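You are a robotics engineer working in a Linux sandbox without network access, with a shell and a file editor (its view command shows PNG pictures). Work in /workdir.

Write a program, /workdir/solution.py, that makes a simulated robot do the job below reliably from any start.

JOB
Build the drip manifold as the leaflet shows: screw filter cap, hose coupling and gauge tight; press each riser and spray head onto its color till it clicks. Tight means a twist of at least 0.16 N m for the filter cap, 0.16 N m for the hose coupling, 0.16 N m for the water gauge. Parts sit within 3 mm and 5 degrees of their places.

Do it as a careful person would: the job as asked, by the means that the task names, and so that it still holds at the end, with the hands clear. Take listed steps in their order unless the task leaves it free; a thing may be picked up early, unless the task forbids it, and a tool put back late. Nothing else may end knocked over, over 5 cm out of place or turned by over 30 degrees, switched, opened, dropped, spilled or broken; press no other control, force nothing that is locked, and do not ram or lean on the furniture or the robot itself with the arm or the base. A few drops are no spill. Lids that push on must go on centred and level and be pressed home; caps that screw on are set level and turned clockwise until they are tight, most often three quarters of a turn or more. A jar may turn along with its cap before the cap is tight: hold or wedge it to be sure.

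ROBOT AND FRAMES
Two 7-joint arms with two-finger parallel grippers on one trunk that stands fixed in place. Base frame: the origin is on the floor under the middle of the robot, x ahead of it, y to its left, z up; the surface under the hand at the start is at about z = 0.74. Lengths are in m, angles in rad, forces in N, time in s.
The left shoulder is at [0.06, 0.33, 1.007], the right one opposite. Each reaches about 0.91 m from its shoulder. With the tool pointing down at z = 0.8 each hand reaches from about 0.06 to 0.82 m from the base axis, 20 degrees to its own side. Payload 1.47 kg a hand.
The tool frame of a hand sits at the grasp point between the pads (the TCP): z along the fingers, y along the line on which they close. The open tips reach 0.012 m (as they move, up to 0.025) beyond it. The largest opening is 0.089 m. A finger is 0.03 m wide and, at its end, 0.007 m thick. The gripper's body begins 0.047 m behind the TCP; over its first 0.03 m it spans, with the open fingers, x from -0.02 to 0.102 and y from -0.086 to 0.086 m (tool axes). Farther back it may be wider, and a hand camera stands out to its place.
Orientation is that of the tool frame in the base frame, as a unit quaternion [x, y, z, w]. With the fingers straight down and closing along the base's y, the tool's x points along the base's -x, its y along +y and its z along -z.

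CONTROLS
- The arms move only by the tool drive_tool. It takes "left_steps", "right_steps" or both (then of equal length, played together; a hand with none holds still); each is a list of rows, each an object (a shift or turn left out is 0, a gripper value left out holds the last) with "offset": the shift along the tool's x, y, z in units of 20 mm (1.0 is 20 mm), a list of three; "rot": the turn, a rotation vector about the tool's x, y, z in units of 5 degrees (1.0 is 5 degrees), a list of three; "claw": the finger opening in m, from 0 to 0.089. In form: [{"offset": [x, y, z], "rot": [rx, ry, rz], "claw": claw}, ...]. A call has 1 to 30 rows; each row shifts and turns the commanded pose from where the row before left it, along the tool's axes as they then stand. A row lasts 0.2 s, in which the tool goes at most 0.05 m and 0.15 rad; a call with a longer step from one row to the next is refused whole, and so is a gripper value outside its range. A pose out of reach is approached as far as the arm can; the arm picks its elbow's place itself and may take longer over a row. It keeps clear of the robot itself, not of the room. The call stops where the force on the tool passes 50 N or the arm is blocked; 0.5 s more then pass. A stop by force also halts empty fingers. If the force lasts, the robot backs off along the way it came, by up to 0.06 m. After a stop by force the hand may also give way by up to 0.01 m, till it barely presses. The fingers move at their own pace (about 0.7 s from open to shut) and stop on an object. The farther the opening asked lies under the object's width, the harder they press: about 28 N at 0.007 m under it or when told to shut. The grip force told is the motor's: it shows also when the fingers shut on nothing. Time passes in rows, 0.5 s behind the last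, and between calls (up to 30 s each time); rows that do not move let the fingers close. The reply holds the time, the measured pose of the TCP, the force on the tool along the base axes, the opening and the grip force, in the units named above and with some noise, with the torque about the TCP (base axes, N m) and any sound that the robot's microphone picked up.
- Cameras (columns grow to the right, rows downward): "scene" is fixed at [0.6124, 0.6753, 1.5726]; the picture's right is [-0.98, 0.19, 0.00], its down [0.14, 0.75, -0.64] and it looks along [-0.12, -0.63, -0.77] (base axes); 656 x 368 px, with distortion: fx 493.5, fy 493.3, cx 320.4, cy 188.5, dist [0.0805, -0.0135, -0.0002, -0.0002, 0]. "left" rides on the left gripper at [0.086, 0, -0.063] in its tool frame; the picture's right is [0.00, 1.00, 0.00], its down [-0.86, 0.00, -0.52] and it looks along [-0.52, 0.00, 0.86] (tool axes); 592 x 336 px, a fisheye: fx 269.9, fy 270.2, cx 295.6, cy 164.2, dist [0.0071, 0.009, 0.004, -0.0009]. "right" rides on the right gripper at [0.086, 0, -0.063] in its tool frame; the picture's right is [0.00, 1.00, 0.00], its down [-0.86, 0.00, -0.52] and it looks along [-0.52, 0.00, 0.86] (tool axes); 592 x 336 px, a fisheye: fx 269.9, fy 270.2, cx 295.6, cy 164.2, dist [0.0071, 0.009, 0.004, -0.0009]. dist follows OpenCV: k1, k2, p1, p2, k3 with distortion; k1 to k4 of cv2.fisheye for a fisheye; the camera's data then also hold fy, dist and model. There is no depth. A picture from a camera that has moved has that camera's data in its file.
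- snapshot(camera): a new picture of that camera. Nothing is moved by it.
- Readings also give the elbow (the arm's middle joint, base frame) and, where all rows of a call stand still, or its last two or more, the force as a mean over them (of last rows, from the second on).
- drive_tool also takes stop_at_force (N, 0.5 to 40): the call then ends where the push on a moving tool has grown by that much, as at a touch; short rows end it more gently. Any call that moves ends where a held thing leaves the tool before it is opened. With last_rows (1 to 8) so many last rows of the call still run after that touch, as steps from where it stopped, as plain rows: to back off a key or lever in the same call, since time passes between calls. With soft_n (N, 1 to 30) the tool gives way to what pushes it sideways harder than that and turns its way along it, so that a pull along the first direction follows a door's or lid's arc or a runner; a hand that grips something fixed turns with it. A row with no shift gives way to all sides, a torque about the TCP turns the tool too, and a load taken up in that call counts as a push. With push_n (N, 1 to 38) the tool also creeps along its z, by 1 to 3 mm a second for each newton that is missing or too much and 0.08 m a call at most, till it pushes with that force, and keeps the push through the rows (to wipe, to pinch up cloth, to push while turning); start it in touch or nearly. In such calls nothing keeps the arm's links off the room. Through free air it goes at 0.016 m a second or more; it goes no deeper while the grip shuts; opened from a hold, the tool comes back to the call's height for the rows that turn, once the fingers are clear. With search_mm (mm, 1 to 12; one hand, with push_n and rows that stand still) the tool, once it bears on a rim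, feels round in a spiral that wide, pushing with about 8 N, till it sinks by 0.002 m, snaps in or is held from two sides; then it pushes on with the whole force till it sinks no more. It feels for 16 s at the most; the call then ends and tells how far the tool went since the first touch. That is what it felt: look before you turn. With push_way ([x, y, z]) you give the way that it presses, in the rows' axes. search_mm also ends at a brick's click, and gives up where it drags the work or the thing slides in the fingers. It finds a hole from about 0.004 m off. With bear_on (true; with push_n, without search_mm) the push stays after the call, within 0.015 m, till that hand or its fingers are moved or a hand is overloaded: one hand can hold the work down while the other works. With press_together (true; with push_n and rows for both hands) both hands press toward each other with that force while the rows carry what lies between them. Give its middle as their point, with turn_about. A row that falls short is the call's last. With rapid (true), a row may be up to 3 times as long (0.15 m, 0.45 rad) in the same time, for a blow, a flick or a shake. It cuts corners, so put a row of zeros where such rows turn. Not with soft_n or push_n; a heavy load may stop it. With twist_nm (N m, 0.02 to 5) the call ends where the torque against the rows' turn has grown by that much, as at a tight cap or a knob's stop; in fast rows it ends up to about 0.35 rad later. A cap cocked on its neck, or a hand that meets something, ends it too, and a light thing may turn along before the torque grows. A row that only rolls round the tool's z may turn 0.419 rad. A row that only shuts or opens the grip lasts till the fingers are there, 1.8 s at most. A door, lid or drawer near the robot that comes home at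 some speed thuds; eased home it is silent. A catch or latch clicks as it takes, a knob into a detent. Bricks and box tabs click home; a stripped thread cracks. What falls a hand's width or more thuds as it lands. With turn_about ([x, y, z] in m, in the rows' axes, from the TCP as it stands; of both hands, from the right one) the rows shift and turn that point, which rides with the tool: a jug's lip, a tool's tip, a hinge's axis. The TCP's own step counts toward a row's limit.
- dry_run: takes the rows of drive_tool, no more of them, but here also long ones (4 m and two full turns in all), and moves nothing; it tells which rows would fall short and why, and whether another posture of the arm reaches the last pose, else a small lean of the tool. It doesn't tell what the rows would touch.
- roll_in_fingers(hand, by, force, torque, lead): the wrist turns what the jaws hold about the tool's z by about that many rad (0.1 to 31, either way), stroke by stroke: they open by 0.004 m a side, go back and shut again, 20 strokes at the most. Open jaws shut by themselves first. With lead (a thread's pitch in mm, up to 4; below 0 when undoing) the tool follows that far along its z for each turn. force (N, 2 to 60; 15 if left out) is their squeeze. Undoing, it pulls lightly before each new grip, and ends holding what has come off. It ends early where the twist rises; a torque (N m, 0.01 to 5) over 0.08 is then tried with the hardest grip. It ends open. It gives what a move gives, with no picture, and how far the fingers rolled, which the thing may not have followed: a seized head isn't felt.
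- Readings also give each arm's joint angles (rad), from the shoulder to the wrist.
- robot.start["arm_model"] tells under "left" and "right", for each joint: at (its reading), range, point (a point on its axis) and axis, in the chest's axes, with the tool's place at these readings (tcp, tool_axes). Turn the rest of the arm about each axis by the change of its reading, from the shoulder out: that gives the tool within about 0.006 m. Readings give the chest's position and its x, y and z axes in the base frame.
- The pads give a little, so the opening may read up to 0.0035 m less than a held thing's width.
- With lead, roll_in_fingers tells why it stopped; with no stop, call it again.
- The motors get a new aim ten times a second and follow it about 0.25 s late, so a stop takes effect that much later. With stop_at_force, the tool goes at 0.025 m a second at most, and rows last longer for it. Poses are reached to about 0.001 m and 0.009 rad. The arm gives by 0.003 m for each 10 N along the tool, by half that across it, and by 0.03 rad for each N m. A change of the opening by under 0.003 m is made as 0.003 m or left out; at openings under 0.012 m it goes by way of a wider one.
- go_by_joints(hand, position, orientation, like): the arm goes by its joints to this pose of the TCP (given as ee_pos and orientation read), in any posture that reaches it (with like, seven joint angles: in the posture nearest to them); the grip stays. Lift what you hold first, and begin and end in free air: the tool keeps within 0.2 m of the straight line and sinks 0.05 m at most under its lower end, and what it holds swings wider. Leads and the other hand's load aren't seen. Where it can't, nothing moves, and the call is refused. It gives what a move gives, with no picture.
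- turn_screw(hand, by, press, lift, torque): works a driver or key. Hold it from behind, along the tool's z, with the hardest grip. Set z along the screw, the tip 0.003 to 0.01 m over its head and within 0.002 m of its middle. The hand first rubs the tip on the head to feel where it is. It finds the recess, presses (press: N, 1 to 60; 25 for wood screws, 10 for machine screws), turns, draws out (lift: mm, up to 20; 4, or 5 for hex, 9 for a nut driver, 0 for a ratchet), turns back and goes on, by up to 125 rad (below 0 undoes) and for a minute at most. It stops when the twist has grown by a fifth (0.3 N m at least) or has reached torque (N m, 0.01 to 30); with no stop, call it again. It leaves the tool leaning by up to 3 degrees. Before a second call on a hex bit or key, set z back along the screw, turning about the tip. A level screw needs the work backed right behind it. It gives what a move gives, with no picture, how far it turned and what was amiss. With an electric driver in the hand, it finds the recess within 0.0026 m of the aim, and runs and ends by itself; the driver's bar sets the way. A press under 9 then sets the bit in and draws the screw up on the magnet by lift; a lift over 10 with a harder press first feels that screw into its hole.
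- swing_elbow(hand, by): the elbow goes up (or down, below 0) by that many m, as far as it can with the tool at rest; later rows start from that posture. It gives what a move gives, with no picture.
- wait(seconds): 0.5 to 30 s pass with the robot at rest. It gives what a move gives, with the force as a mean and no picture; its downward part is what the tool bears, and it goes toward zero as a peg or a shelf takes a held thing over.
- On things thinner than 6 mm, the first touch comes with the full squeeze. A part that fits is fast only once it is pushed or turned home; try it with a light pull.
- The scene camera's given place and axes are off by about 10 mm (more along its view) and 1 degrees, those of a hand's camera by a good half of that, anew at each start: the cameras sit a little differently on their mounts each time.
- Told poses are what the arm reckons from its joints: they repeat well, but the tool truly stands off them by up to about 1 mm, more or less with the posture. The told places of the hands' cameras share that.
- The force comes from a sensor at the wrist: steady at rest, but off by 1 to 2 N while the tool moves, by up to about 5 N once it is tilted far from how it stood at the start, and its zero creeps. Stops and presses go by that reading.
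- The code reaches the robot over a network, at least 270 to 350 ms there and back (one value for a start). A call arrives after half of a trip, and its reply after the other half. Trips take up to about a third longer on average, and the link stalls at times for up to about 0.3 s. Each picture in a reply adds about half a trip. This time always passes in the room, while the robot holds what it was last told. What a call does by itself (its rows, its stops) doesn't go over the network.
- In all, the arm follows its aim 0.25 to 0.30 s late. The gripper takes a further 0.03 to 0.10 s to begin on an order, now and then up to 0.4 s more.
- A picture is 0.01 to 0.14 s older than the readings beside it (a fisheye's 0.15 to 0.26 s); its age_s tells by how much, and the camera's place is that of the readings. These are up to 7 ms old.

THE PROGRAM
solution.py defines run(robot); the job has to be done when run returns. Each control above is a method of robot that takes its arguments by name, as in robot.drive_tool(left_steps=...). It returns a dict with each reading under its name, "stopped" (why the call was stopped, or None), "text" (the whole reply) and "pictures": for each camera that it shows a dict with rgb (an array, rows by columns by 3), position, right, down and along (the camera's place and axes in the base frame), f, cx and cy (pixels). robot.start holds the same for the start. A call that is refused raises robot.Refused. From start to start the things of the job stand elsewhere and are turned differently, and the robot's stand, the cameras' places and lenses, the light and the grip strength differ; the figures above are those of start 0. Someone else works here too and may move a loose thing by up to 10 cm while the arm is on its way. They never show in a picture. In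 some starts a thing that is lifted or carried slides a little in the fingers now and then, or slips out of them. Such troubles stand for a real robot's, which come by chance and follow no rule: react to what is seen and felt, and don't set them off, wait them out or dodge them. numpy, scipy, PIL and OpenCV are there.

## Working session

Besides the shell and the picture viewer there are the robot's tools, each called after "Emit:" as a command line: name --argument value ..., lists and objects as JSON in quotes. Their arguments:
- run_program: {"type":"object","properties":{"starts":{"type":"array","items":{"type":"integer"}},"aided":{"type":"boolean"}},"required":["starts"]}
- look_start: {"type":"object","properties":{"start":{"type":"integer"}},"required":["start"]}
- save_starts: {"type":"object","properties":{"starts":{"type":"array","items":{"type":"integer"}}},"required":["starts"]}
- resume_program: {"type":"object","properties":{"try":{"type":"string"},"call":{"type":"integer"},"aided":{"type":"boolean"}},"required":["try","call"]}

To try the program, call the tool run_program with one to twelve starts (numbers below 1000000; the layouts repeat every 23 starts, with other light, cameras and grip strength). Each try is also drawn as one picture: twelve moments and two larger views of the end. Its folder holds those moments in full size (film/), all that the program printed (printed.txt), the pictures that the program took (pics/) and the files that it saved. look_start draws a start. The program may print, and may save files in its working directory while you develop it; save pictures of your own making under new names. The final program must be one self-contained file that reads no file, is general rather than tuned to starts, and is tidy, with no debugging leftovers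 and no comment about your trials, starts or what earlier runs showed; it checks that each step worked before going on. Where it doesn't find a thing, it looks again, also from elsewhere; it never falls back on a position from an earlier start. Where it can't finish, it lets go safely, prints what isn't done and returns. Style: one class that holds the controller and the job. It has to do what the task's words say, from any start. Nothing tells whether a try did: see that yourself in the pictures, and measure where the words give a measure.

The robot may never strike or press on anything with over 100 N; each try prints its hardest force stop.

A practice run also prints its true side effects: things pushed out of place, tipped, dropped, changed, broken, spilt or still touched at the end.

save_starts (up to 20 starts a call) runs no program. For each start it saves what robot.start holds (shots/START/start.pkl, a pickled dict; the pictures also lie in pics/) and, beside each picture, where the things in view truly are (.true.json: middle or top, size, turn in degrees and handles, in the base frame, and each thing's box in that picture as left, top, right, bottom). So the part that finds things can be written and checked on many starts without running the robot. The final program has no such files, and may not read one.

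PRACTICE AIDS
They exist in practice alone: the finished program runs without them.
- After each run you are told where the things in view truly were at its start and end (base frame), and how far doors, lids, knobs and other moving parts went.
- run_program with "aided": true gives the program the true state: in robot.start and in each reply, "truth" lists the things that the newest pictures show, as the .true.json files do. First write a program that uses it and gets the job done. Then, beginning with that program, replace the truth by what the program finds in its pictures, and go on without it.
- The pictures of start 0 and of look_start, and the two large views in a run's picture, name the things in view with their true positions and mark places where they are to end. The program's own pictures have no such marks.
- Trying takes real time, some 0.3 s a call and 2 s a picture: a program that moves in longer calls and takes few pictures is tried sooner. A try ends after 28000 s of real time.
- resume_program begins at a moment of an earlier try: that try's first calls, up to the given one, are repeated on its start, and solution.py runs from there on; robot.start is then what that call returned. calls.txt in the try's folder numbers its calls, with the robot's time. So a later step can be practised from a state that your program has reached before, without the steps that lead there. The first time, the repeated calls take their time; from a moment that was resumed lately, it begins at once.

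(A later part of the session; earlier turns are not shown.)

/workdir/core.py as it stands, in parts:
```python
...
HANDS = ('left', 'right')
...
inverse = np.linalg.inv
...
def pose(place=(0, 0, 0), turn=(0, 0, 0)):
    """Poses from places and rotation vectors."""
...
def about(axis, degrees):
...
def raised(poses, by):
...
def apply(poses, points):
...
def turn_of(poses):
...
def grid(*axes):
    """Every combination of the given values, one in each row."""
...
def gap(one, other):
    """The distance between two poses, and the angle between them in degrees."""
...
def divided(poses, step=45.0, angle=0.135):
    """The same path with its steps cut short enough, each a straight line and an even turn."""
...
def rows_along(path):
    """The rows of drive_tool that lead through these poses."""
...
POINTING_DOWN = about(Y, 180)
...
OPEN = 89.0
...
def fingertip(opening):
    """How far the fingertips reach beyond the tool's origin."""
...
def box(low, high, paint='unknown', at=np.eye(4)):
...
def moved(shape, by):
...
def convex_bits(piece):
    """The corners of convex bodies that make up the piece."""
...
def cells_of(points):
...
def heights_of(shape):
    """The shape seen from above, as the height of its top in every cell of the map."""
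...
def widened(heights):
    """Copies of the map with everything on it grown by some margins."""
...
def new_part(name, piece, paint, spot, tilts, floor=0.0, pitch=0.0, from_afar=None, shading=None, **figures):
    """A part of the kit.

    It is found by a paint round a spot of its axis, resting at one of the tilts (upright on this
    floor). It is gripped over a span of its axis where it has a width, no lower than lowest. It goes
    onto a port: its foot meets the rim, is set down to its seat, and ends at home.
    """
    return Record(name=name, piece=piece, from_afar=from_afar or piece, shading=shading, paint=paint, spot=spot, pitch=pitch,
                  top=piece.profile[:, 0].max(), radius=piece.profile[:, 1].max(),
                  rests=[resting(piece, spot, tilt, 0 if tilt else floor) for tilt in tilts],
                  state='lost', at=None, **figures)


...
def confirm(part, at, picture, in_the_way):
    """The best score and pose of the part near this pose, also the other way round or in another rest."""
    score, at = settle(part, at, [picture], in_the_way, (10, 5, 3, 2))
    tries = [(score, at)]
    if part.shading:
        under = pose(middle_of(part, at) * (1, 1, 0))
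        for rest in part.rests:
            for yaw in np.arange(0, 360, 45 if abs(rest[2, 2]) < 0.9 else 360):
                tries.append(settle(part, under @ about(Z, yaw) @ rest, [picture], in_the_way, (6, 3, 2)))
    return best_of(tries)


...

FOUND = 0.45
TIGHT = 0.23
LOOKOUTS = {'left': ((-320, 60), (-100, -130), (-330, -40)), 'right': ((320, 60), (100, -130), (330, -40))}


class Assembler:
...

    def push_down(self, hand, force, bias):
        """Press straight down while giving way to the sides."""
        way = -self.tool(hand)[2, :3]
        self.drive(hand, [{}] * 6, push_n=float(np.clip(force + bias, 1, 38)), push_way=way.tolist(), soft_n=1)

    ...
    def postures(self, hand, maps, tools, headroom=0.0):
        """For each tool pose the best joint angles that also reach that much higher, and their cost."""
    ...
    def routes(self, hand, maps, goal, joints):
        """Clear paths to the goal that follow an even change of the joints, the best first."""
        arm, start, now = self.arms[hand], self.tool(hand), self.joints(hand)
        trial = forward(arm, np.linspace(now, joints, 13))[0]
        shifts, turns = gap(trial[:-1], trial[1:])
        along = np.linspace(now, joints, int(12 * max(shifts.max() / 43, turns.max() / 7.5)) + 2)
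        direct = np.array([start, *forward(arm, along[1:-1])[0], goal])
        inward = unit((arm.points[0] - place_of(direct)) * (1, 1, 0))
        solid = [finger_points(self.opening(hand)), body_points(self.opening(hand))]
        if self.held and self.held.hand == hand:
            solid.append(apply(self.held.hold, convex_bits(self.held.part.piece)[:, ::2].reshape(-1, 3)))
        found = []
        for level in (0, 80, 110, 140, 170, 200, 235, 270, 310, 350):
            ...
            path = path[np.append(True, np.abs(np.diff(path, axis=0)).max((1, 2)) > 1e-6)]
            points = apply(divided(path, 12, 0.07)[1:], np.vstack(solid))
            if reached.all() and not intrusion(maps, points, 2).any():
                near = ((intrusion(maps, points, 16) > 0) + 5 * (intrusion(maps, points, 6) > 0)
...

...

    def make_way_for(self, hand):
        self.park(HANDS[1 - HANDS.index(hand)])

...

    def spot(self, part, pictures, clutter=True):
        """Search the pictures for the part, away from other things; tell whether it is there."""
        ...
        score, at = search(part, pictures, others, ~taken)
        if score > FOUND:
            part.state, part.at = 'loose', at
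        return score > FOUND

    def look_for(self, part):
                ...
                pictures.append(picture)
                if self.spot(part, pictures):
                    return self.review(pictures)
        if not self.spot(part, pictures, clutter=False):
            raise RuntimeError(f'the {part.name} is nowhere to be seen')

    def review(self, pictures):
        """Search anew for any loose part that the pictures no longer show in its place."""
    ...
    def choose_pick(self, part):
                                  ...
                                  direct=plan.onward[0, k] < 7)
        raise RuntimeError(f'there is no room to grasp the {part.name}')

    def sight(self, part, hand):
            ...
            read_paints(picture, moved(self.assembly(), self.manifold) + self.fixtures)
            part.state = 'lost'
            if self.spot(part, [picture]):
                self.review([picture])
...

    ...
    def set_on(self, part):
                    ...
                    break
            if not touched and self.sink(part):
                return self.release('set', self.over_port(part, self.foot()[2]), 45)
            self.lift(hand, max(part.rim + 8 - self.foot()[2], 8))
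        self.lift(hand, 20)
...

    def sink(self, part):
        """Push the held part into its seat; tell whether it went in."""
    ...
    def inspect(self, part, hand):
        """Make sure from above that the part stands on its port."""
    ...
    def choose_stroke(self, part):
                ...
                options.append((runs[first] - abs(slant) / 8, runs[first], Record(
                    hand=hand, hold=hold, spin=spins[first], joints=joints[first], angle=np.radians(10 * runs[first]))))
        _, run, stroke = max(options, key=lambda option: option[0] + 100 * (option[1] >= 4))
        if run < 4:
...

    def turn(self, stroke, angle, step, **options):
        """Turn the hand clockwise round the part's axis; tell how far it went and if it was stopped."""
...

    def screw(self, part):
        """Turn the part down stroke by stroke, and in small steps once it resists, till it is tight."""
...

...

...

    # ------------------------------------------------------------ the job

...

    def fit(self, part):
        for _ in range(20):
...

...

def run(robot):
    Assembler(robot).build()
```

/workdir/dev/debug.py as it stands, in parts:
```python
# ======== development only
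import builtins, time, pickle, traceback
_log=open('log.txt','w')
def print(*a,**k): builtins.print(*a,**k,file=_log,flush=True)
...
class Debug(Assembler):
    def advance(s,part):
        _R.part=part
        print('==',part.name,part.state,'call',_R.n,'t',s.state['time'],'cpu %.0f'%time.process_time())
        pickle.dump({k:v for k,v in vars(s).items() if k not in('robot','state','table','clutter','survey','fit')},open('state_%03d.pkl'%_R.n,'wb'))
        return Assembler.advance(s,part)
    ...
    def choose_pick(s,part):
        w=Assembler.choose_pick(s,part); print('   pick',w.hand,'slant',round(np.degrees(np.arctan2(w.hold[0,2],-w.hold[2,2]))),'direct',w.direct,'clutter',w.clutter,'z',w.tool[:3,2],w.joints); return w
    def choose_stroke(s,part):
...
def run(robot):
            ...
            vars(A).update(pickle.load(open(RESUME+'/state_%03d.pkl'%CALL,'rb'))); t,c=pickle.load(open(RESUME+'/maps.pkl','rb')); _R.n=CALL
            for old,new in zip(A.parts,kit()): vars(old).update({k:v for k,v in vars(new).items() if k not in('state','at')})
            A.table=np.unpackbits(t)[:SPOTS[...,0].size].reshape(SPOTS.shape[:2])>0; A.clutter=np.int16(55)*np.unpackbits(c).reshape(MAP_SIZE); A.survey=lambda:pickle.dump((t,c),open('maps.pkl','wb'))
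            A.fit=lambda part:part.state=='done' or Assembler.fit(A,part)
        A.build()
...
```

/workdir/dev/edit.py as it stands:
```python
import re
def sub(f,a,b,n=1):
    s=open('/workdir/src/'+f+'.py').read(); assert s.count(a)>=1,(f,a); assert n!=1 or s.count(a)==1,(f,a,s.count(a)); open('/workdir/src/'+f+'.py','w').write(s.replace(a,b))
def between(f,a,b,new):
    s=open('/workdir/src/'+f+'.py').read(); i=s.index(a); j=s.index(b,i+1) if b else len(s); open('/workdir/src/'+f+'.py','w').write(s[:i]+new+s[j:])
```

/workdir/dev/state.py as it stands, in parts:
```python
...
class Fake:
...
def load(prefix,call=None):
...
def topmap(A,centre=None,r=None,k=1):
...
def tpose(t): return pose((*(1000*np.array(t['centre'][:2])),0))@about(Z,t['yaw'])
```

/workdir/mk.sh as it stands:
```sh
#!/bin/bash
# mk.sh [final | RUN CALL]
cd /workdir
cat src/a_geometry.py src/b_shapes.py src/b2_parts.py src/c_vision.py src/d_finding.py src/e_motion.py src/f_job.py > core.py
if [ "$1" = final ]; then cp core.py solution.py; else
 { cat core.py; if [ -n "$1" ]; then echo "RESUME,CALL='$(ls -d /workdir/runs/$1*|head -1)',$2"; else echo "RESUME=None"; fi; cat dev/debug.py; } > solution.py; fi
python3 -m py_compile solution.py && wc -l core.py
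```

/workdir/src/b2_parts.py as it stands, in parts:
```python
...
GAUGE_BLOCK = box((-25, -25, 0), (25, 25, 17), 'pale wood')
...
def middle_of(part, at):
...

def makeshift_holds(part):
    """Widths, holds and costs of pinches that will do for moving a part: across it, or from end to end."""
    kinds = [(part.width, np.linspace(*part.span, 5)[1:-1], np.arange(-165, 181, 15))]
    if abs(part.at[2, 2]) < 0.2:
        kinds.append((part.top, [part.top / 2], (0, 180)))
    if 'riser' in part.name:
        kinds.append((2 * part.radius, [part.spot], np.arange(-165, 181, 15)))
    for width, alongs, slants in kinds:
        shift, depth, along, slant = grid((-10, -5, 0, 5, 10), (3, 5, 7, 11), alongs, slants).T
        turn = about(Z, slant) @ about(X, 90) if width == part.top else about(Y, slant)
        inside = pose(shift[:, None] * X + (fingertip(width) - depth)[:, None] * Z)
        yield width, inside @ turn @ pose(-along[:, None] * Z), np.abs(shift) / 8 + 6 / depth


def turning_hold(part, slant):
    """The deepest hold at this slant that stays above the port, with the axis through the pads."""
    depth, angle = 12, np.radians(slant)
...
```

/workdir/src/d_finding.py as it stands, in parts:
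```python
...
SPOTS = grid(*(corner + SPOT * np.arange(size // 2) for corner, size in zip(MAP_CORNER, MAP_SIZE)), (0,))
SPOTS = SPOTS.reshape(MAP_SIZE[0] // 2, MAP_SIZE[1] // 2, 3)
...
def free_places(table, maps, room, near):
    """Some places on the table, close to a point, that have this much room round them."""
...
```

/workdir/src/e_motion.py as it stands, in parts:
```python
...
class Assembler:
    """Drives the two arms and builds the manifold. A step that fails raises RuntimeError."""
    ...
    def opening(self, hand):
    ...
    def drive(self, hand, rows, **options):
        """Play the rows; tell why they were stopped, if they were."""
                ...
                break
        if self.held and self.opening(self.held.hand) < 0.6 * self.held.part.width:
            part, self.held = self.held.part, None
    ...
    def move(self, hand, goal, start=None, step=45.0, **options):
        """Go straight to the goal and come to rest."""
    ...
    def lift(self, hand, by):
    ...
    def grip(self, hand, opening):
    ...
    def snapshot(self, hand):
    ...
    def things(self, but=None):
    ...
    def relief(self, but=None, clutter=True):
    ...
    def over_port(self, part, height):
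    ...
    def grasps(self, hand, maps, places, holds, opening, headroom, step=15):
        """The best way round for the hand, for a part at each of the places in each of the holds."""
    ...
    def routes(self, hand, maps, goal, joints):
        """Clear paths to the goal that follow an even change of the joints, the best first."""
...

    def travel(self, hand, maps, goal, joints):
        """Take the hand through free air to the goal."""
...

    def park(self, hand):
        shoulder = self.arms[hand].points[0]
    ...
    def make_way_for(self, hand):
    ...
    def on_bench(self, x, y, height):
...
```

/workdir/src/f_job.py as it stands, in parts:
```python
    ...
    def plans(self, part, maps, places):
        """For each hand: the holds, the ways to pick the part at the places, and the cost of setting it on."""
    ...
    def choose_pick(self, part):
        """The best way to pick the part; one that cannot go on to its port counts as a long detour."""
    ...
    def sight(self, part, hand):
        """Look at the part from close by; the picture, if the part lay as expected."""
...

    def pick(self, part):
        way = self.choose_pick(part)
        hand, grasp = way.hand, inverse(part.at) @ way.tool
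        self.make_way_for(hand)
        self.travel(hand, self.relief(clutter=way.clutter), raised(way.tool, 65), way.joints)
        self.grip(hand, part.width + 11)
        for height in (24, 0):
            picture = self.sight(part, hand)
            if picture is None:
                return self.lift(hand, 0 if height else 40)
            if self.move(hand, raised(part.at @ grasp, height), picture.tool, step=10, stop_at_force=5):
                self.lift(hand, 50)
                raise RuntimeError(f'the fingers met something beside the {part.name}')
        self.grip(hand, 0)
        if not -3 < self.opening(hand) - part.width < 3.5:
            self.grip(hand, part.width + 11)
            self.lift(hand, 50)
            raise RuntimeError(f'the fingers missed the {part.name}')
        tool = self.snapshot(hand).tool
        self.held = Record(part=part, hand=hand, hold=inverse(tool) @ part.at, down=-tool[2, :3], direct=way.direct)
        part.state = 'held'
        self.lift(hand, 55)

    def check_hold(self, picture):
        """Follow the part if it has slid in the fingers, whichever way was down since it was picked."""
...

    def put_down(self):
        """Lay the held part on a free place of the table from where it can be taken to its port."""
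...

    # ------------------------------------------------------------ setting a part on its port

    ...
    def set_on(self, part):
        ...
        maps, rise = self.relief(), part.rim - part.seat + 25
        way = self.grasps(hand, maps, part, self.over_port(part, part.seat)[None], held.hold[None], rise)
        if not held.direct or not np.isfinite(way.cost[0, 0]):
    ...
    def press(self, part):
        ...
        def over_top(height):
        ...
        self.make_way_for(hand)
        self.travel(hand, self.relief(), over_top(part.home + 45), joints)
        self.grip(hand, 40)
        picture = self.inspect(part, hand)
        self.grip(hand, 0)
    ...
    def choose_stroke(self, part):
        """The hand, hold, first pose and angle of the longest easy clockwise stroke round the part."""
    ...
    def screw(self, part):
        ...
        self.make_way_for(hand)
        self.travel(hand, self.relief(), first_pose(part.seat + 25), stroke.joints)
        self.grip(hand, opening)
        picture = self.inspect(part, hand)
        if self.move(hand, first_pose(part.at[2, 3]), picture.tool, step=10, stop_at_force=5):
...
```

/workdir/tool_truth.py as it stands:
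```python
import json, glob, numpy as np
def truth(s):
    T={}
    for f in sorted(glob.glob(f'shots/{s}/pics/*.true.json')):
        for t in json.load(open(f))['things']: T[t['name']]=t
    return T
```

```bash
cd /workdir && cat > /tmp/p.py <<'EOF'
exec(open('/workdir/dev/edit.py').read())
between('b2_parts','def makeshift_holds(','def turning_hold(','''def makeshift_holds(part):
    """Widths, holds and costs of pinches that will do for moving a part: across it, or from end to end."""
    across, ends = about(Y, np.arange(0, 360, 15))[:, None], about(X, (-90, 90))[:, None]
    kinds = [(part.width, across, np.linspace(*part.span, 5)[1:-1])]
    if abs(part.at[2, 2]) < 0.3 and part.top < OPEN - 7:
        kinds.append((part.top, ends, [part.top / 2]))
    if 'riser' in part.name:
        kinds.append((2 * part.radius, across, [part.spot]))
    shift, depth = grid((-10, -5, 0, 5, 10), (3, 5, 7, 11)).T
    for width, turns, alongs in kinds:
        inside = pose(np.outer(shift, X) + np.outer(fingertip(width) - depth, Z))
        holds = inside[:, None] @ (turns @ pose(-np.outer(alongs, Z))).reshape(-1, 4, 4)
        yield width, holds.reshape(-1, 4, 4), np.repeat(np.abs(shift) / 8 + 6 / depth, holds.shape[1])


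''')
between('f_job','    def pick(','    def check_hold(','''    def pick(self, part):
        way = self.choose_pick(part)
        hand, grasp = way.hand, inverse(part.at) @ way.tool
        self.make_way_for(hand)
        self.travel(hand, self.relief(clutter=way.clutter), raised(way.tool, 65), way.joints, way.opening)
        for height in (24, 0):
            picture = self.sight(part, hand)
            if picture is None:
                return self.lift(hand, 0 if height else 40)
            if self.move(hand, raised(part.at @ grasp, height), picture.tool, step=10, stop_at_force=5):
                self.lift(hand, 50)
                raise RuntimeError(f'the fingers met something beside the {part.name}')
        self.grip(hand, 0)
        if not -3 < self.opening(hand) - way.width < 3.5:
            self.grip(hand, way.opening)
            self.lift(hand, 50)
            raise RuntimeError(f'the fingers missed the {part.name}')
        tool = self.snapshot(hand).tool
        way.hold, way.down = inverse(tool) @ part.at, -tool[2, :3]
        self.held, part.state = way, 'held'
        self.lift(hand, 55)

''')
between('f_job','    def put_down(','    # ------------------------------------------------------------ setting','''    def choose_place(self, maps):
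        """A free place for the held part from where it can be taken to its port, and the hand's pose there."""
        held, part = self.held, self.held.part
        rest = min(part.rests, key=lambda rest: abs(rest[2, 2] - part.at[2, 2]) + (rest[2, 3] > 5) * (rest[2, 2] > 0.9))
        spots = free_places(self.table, maps, 0.5 * part.top + 32, self.on_bench(part.port, -130, 0))
        yaws = np.arange(0, 360, 30 if abs(rest[2, 2]) < 0.9 else 360)
        places = (pose(spots)[:, None] @ about(Z, yaws) @ rest).reshape(-1, 4, 4)
        puts = self.grasps(held.hand, maps, raised(places, 2), held.hold[None], held.opening, 60, 10)
        onward = np.min([(plan.cost + plan.onward).min(1) for plan in self.plans(part, maps, places)], 0)
        cost = puts.cost[:, 0] + np.minimum(onward, 30)
        if not np.isfinite(cost.min()):
            raise RuntimeError(f'there is no room to put the {part.name} down')
        return places[cost.argmin()], puts.tools[cost.argmin(), 0], puts.joints[cost.argmin(), 0]

    def put_down(self):
        maps, hand = self.relief(), self.held.hand
        place, tool, joints = self.choose_place(maps)
        self.travel(hand, maps, raised(tool, 60), joints)
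        self.move(hand, raised(tool, 10))
        self.move(hand, raised(tool, -8), step=3, stop_at_force=3)
        self.release('loose', place, 60)

    def release(self, state, at, rise):
        held, self.held = self.held, None
        held.part.state, held.part.at = state, at
        self.grip(held.hand, held.opening)
        self.lift(held.hand, rise)

''')
sub('f_job','way = self.grasps(hand, maps, part, self.over_port(part, part.seat)[None], held.hold[None], rise)','way = self.grasps(hand, maps, self.over_port(part, part.seat)[None], held.hold[None], held.opening, rise)')
sub('e_motion','0.6 * self.held.part.width','0.6 * self.held.width')
between('e_motion','    def travel(','    def park(','''    def travel(self, hand, maps, goal, joints, opening=None):
        """Take the hand through free air to the goal, with the fingers no wider than they are to be there."""
        if opening is not None and opening < self.opening(hand) - 3:
            self.grip(hand, opening)
        if np.abs(joints - self.joints(hand)).max() < 1.5 and np.less(gap(self.tool(hand), goal), (12, 12)).all():
            self.move(hand, goal)
        else:
            self.follow(hand, self.routes(hand, maps, goal, joints))
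        if opening is not None and abs(opening - self.opening(hand)) > 1:
            self.grip(hand, opening)

    def follow(self, hand, paths):
        """Go along the first of the paths that the arm can do."""
        for path in paths[:3]:
            coarse = path[np.unique(np.linspace(0, len(path) - 1, 31).round().astype(int))]
            if 'fall short' not in self.robot.dry_run(**{hand + '_steps': rows_along(coarse)})['text']:
                stopped = self.drive(hand, rows_along(path) + [{}])
                if stopped or np.greater(gap(self.tool(hand), path[-1]), (10, 5)).any():
                    raise RuntimeError(f'the {hand} hand did not arrive: {stopped}')
                return
        raise RuntimeError(f'the {hand} hand has no clear way')

''')
sub('f_job','''over_top(part.home + 45), joints)
        self.grip(hand, 40)
''','''over_top(part.home + 45), joints, 40)
''')
sub('f_job','''stroke.joints)
        self.grip(hand, opening)
''','''stroke.joints, opening)
''')
EOF
python3 /tmp/p.py && ./mk.sh && cat > dev/t_grasp.py <<'EOF'
exec(open('dev/state.py').read())
import sys,collections
B=load('021_start1'); LEAF=moved(B.fixtures[:-1][:4],inverse(B.manifold)); LEAF=[p for p in LEAF if p.profile is None and p.bounds[1,2]>100]
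def world(s,rng):
    T=truth(s); A=Assembler(Fake(pickle.load(open(f'shots/{s}/start.pkl','rb')))); A.manifold=tpose(T['drip manifold'])
    A.fixtures=moved(LEAF,A.manifold)+moved([GAUGE_BLOCK],tpose(T['gauge block']))+[box((-24,-105,0),(24,105,19),at=tpose(T['riser block']))]
    q=apply(inverse(A.manifold),SPOTS); A.table=(q[...,0]>-420)&(q[...,0]<400)&(q[...,1]>-230)&(q[...,1]<260); A.clutter[:]=0
    for p in A.parts:
        t=T[p.name]; rest=p.rests[0] if t['tilt']<20 or p.rests[0][2,2]<.9 else p.rests[1]
        at=about(Z,rng.uniform(0,360))@rest; p.at=pose((1000*np.array(t['centre'])-middle_of(p,at))*(1,1,0))@at; p.state='loose'
    return A
if __name__=='__main__':
  C=collections.Counter(); rng=np.random.default_rng(int(sys.argv[1])); ims=[]
  for s in range(23):
    A=world(s,rng); out=[]
    for p in A.parts:
        home=p.at; h=widened(heights_of(A.things(p)))
        for k in range(3):
            if k and ('riser' in p.name and p.at[2,2]>.9): break
            for _ in range(50):
                a=rng.uniform(0,6.3); p.at=pose(rng.uniform(30,100)*(k>0)*np.array([np.cos(a),np.sin(a),0]))@home
                pts=apply(p.at,convex_bits(p.piece).reshape(-1,3)); i,j=cells_of(pts)
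                if not k or (not h[6][i,j].any() and A.table[i//2,j//2].all()): break
            try:
                w=A.choose_pick(p); kind='direct' if w.direct else 'relay' if w.opening-w.width>8 else 'makeshift'
                if not w.direct:
                    A.held=w; p.state='held'; pl=A.choose_place(A.relief())[0]; p.state='loose'; A.held=None; keep=p.at; p.at=pl
                    if not A.choose_pick(p).direct: kind+='+again'
                    p.at=keep
            except RuntimeError as e: kind=str(e)[:25]; A.held=None; p.state='loose'; ims.append(topmap(A,middle_of(p,p.at),100,2))
            C[k>0,kind]+=1
            if kind not in('direct','relay','makeshift'): out.append((p.name,k,kind,middle_of(p,p.at)[:2].round().tolist()))
        if p.pitch:
            try: st=A.choose_stroke(p); C['short stroke']+=st.angle<1.5
            except RuntimeError as e: out.append(str(e))
        p.state='done'
    if out: print(s,out,flush=True)
  print(C,time.process_time())
  if ims: cv2.imwrite('v/a.png',np.vstack([np.hstack([cv2.resize(i,(160,160)) for i in (ims+[0*ims[0]]*8)[k:k+8]]) for k in range(0,min(len(ims),24),8)]))
EOF
./py dev/t_grasp.py 1
```

```text
1558 core.py
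3 [('green spray head', 2, 'there is no room to grasp', [749.0, -279.0])]
Counter({(True, 'direct'): 361, (False, 'direct'): 259, (True, 'makeshift'): 40, (False, 'makeshift'): 13, (True, 'relay'): 12, (False, 'relay'): 4, 'short stroke': np.int64(1), (True, 'there is no room to grasp'): 1}) 201.470818935
```

```bash
cd /workdir && cat > dev/t1.py <<'EOF'
__name__='x'; exec(open('dev/t_grasp.py').read())
rng=np.random.default_rng(5); ims=[]
for s in range(23):
    A=world(s,rng)
    for p in A.parts:
        try: w=A.choose_pick(p)
        except RuntimeError as e: print(s,p.name,e); p.state='done'; continue
        if not w.direct:
            tip=fingertip(w.width); m=middle_of(p,w.hold)
            print(s,p.name,middle_of(p,p.at)[:2],'relay' if w.opening-w.width>8 else 'make',w.hand,w.width,'shift %.0f depth %.0f'%(m[0],tip-m[2]),'lean %.0f side %.0f'%(np.degrees(np.arcsin(w.tool[2,0])),np.degrees(np.arcsin(w.tool[2,1]))))
            ims.append(topmap(A,middle_of(p,p.at),100,2))
        p.state='done'
cv2.imwrite('v/a.png',np.vstack([np.hstack([cv2.resize(i,(160,160)) for i in (ims+[0*ims[0]]*8)[k:k+8]]) for k in range(0,min(len(ims),24),8)]))
EOF
./py dev/t1.py
```

```text
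1 red riser [ 816. -350.] make right 66.0 shift 10 depth 3 lean -30 side -6
1 green spray head [ 605. -204.] relay right 16.6 shift -3 depth 5 lean -5 side 0
5 red riser [ 751. -191.] relay right 12.5 shift 17 depth 7 lean -4 side 0
7 red riser [ 542. -311.] make right 17.6 shift 18 depth 2 lean 9 side 0
7 green spray head [ 682. -349.] relay right 16.6 shift 4 depth 6 lean 0 side 0
7 blue spray head [ 789. -332.] make right 16.6 shift -6 depth -1 lean 60 side 0
8 red riser [540.  41.] make right 17.6 shift -18 depth 5 lean 6 side 10
9 green spray head there is no room to grasp the green spray head
11 hose coupling [792. 216.] make left 30 shift -8 depth 6 lean -16 side 0
11 red spray head [ 567. -294.] make right 20.8 shift -10 depth 5 lean 40 side -0
12 red riser [ 616. -256.] make right 17.6 shift -13 depth 4 lean -9 side 0
13 blue spray head [ 806. -278.] make right 16.6 shift -11 depth 3 lean 15 side -10
14 green spray head [ 796. -291.] make right 16.6 shift 3 depth 1 lean -15 side -10
14 blue spray head [598. 176.] make left 20.8 shift 0 depth 5 lean -10 side 0
15 yellow spray head [597. 374.] make left 20.8 shift 0 depth 5 lean -10 side -0
16 yellow riser [ 829. -144.] make right 12.5 shift -24 depth 5 lean 75 side 0
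17 red riser [ 809. -230.] make right 12.5 shift 2 depth -9 lean 51 side 0
19 red riser [ 551. -159.] relay left 12.5 shift 15 depth 7 lean 1 side 0
```

View /workdir/v/a.png

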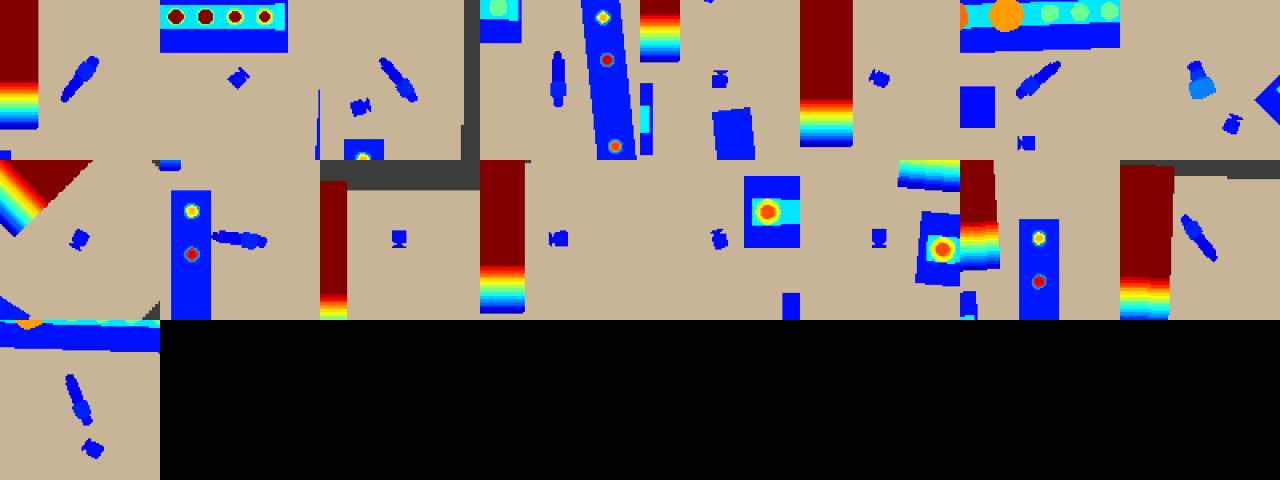

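```bash
cd /workdir && cat > /tmp/p.py <<'EOF'
exec(open('/workdir/dev/edit.py').read())
sub('e_motion','''            points = apply(divided(path, 12, 0.07)[1:], np.vstack(solid))
''','''            points = apply(divided([raised(start, rise[0]), *over, goal], 12, 0.07)[1:], np.vstack(solid))
''')
between('e_motion','    def travel(','    def make_way_for(','''    def follow(self, hand, maps, goal, joints):
        """Go along the best clear path that the arm can do; tell whether there was one."""
        if np.abs(joints - self.joints(hand)).max() < 1.5 and np.less(gap(self.tool(hand), goal), (12, 12)).all():
            return not self.move(hand, goal)
        for path in self.routes(hand, maps, goal, joints)[:3]:
            coarse = path[np.unique(np.linspace(0, len(path) - 1, 31).round().astype(int))]
            if 'fall short' not in self.robot.dry_run(**{hand + '_steps': rows_along(coarse)})['text']:
                stopped = self.drive(hand, rows_along(path) + [{}])
                if stopped or np.greater(gap(self.tool(hand), goal), (10, 5)).any():
                    raise RuntimeError(f'the {hand} hand did not arrive ({stopped})')
                return True
        return False

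    def travel(self, hand, maps, goal, joints, opening=None):
        """Take the hand through free air to the goal, if need be by a detour, and set the fingers' opening."""
        if opening is not None and opening < self.opening(hand) - 3:
            self.grip(hand, opening)
        if not self.follow(hand, maps, goal, joints):
            detour = self.waypoint(hand, maps, (370, 0.7, 310))
            if not (self.follow(hand, maps, *detour) and self.follow(hand, maps, goal, joints)):
                raise RuntimeError(f'the {hand} hand has no clear way')
        if opening is not None and abs(opening - self.opening(hand)) > 1:
            self.grip(hand, opening)

    def waypoint(self, hand, maps, where):
        """A pose and its joints: so far ahead of the shoulder, so many times as far aside, and so high."""
        (ahead, aside, high), shoulder = where, self.arms[hand].points[0]
        goal = pose((shoulder[0] + ahead, aside * shoulder[1], high))
        goal = goal @ about(Z, 90 * np.sign(shoulder[1])) @ POINTING_DOWN
        return goal, self.postures(hand, maps, goal[None])[0][0]

    def park(self, hand):
        maps = self.relief(clutter=self.table is None)
        goal, joints = self.waypoint(hand, maps, (230, 1.45, 330))
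        if gap(self.tool(hand), goal)[0] > 30:
            self.travel(hand, maps, goal, joints)

''')
sub('e_motion','''    def spot(self, part, pictures, clutter=True):''','''    def spot(self, part, pictures, least=FOUND, clutter=True):''')
sub('e_motion','''        if score > FOUND:
            part.state, part.at = 'loose', at
        return score > FOUND''','''        if score > least:
            part.state, part.at = 'loose', at
        return score > least''')
sub('e_motion','''                if self.spot(part, pictures):
                    return self.review(pictures)
        if not self.spot(part, pictures, clutter=False):''','''                if self.spot(part, pictures, SURE):
                    return self.review(pictures)
        if not self.spot(part, pictures, clutter=False):''')
sub('e_motion','FOUND = 0.45\n','FOUND, SURE = 0.45, 0.58\n')
sub('f_job','if self.spot(part, [picture]):','if self.spot(part, [picture], SURE):')
sub('d_finding','''    tries = [(score, at)]
    if part.shading:''','''    tries = [(score + 0.02, at)]
    if part.shading:''')
sub('f_job','''        raise RuntimeError(f'there is no room to grasp the {part.name}')''','''        part.state = 'lost'
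        raise RuntimeError(f'there is no room to grasp the {part.name}')''')
between('f_job','    def screw(','    # ------------------------------------------------------------ the job','''    def wind(self, part, stroke, resisting):
        """One stroke with the part gripped, in small steps once it resists; the angle, and if it still resists."""
        hand, went = stroke.hand, 0.0
        self.lift(hand, -part.pitch * stroke.angle / TURN)
        if not resisting:
            went, resisting = self.turn(stroke, stroke.angle, twist_nm=0.08)
        while resisting and went < stroke.angle and self.twist(hand) - stroke.idle < TIGHT + 0.03:
            went += self.turn(stroke, 0.06)[0]
            resisting = self.twist(hand) - stroke.idle > 0.04 or went < 0.3
        return went, resisting

    def screw(self, part):
        """Turn the part down stroke by stroke till it is tight; take it off again if it jams or never takes."""
        stroke = self.choose_stroke(part)
        hand = stroke.hand

        def first_pose(foot):
            return self.over_port(part, foot) @ stroke.spin @ inverse(stroke.hold)

        self.make_way_for(hand)
        self.travel(hand, self.relief(), first_pose(part.seat + 25), stroke.joints, stroke.opening)
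        picture = self.inspect(part, hand)
        if self.move(hand, first_pose(part.at[2, 3]), picture.tool, step=10, stop_at_force=5):
            self.lift(hand, 30)
            raise RuntimeError(f'the fingers met something beside the {part.name}')
        resisting = False
        while True:
            stroke.idle = self.twist(hand)
            self.take_hold(stroke)
            went, resisting = self.wind(part, stroke, resisting)
            part.turned += went
            part.at = self.over_port(part, max(part.seat - part.pitch * part.turned / TURN, part.home))
            twist = self.twist(hand)
            self.grip(hand, stroke.opening)
            tight = twist - self.twist(hand) > TIGHT
            if tight or part.turned > 7 * TURN:
                break
            self.turn(stroke, -went)
            self.move(hand, first_pose(part.at[2, 3]))
        if not tight or part.turned < TURN:
            self.take_off(part, stroke, went)
            raise RuntimeError(f'the {part.name} does not run down its thread')
        part.state = 'done'
        self.lift(hand, 45)

    def take_off(self, part, stroke, angle):
        """Turn the part back and lift it off its port, unless the thread holds it."""
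        self.take_hold(stroke)
        self.turn(stroke, -angle)
        part.turned -= angle
        stroke.down, stroke.direct = -self.tool(stroke.hand)[2, :3], True
        self.held, part.state = stroke, 'held'
        if self.move(stroke.hand, raised(self.tool(stroke.hand), 25), step=2, stop_at_force=3):
            self.release('set', part.at, 45)

''')
between('f_job','    def turn(self','    def wind(','''    def turn(self, stroke, angle, **options):
        """Turn the hand clockwise round the part's axis; tell how far it went and if it was stopped."""
        count = int(abs(angle) / (0.3 if stroke.hold[2, 2] < -0.999 else 0.14)) + 1
        before = self.tool(stroke.hand)
        move = stroke.hold @ pose(turn=-angle / count * Z) @ inverse(stroke.hold)
        stopped = self.drive(stroke.hand, rows_along(np.array([np.eye(4), move])) * count, **options)
        went = -turn_of(self.tool(stroke.hand) @ inverse(before))[2]
        return (went + 0.3) % TURN - 0.3 if stopped else angle, stopped

''')
sub('f_job','''Record(
                    hand=hand, hold=hold, spin=spins[first], joints=joints[first], angle=np.radians(10 * runs[first]))))''','''Record(
                    part=part, hand=hand, width=part.width, opening=part.width + 9, hold=hold,
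                    spin=spins[first], joints=joints[first], angle=np.radians(10 * runs[first]))))''')
sub('f_job','''        self.grip(hand, 0)
        if not -3 < self.opening(hand) - way.width < 3.5:
            self.grip(hand, way.opening)
            self.lift(hand, 50)
            raise RuntimeError(f'the fingers missed the {part.name}')
''','''        self.take_hold(way)
''')
sub('f_job','''    def pick(self, part):''','''    def take_hold(self, way):
        """Shut the fingers, and draw back unless they find the width that is due."""
        self.grip(way.hand, 0)
        if not -3 < self.opening(way.hand) - way.width < 3.5:
            self.grip(way.hand, way.opening)
            self.lift(way.hand, 50)
            raise RuntimeError(f'the fingers missed the {way.part.name}')

    def pick(self, part):''')
sub('f_job','''            if not touched and self.sink(part):
''','''            if not touched and self.sink(part):
                part.turned = 0.0
''')
sub('e_motion','TIGHT = 0.23\n','TIGHT = 0.2\nTURN = 2 * np.pi\n')
sub('b2_parts',"state='lost', at=None,","state='lost', at=None, turned=0.0,")
between('f_job','    def fit(','def run(','''    def attempt(self, step, *arguments):
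        """Try a step; tell whether it went through."""
        try:
            step(*arguments)
        except (RuntimeError, self.robot.Refused) as setback:
            print(f'Setback: {setback}.')
            return False
        return True

    def fit(self, part):
        """Work on the part till it is fast, or for as long as there is hope; tell whether it is fast."""
        patience = 36
        while part.state != 'done' and patience > 0:
            patience -= 1 if self.attempt(self.advance, part) else 2
        return part.state == 'done'

    def let_go(self):
        """Lower the held part onto whatever is under it, and open the fingers."""
        self.move(self.held.hand, raised(self.tool(self.held.hand), -400), step=5, stop_at_force=3)
        self.release('lost', None, 80)

    def build(self):
        if self.attempt(self.survey):
            all(self.fit(part) for part in self.parts)
        for step in (self.put_down, self.let_go):
            if self.held:
                self.attempt(step)
        for hand in HANDS if self.manifold is not None else ():
            self.attempt(self.park, hand)
        left = [part.name for part in self.parts if part.state != 'done']
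        print('Not done: ' + ', '.join(left) + '.' if left else 'The manifold is built.')


''')
EOF
python3 /tmp/p.py && python3 - <<'EOF'
s=open('/workdir/dev/debug.py').read()
s=s.replace("A.fit=lambda part:part.state=='done' or Assembler.fit(A,part)","pass")
s=s.replace("not in('state','at')})","not in('state','at','turned')})")
s=s.replace("'cpu %.0f'%time.process_time())\n    builtins","'cpu %.0f'%time.process_time(),'rss',resource.getrusage(0).ru_maxrss//1024)\n    builtins").replace("import builtins,","import resource, builtins,")
s=s.replace("print('   pick',w.hand,","print('   pick',w.hand,'width',w.width,round(w.opening-w.width),")
s=s.replace("    def push_down(","    def choose_place(s,maps):\n        r=Assembler.choose_place(s,maps); print('   place',middle_of(s.held.part,r[0]),r[0][:3,2],'z',r[1][:3,2]); return r\n    def push_down(")
open('/workdir/dev/debug.py','w').write(s)
EOF
./mk.sh; python3 -m pyflakes core.py 2>/dev/null | head
```

```text
1597 core.py
```

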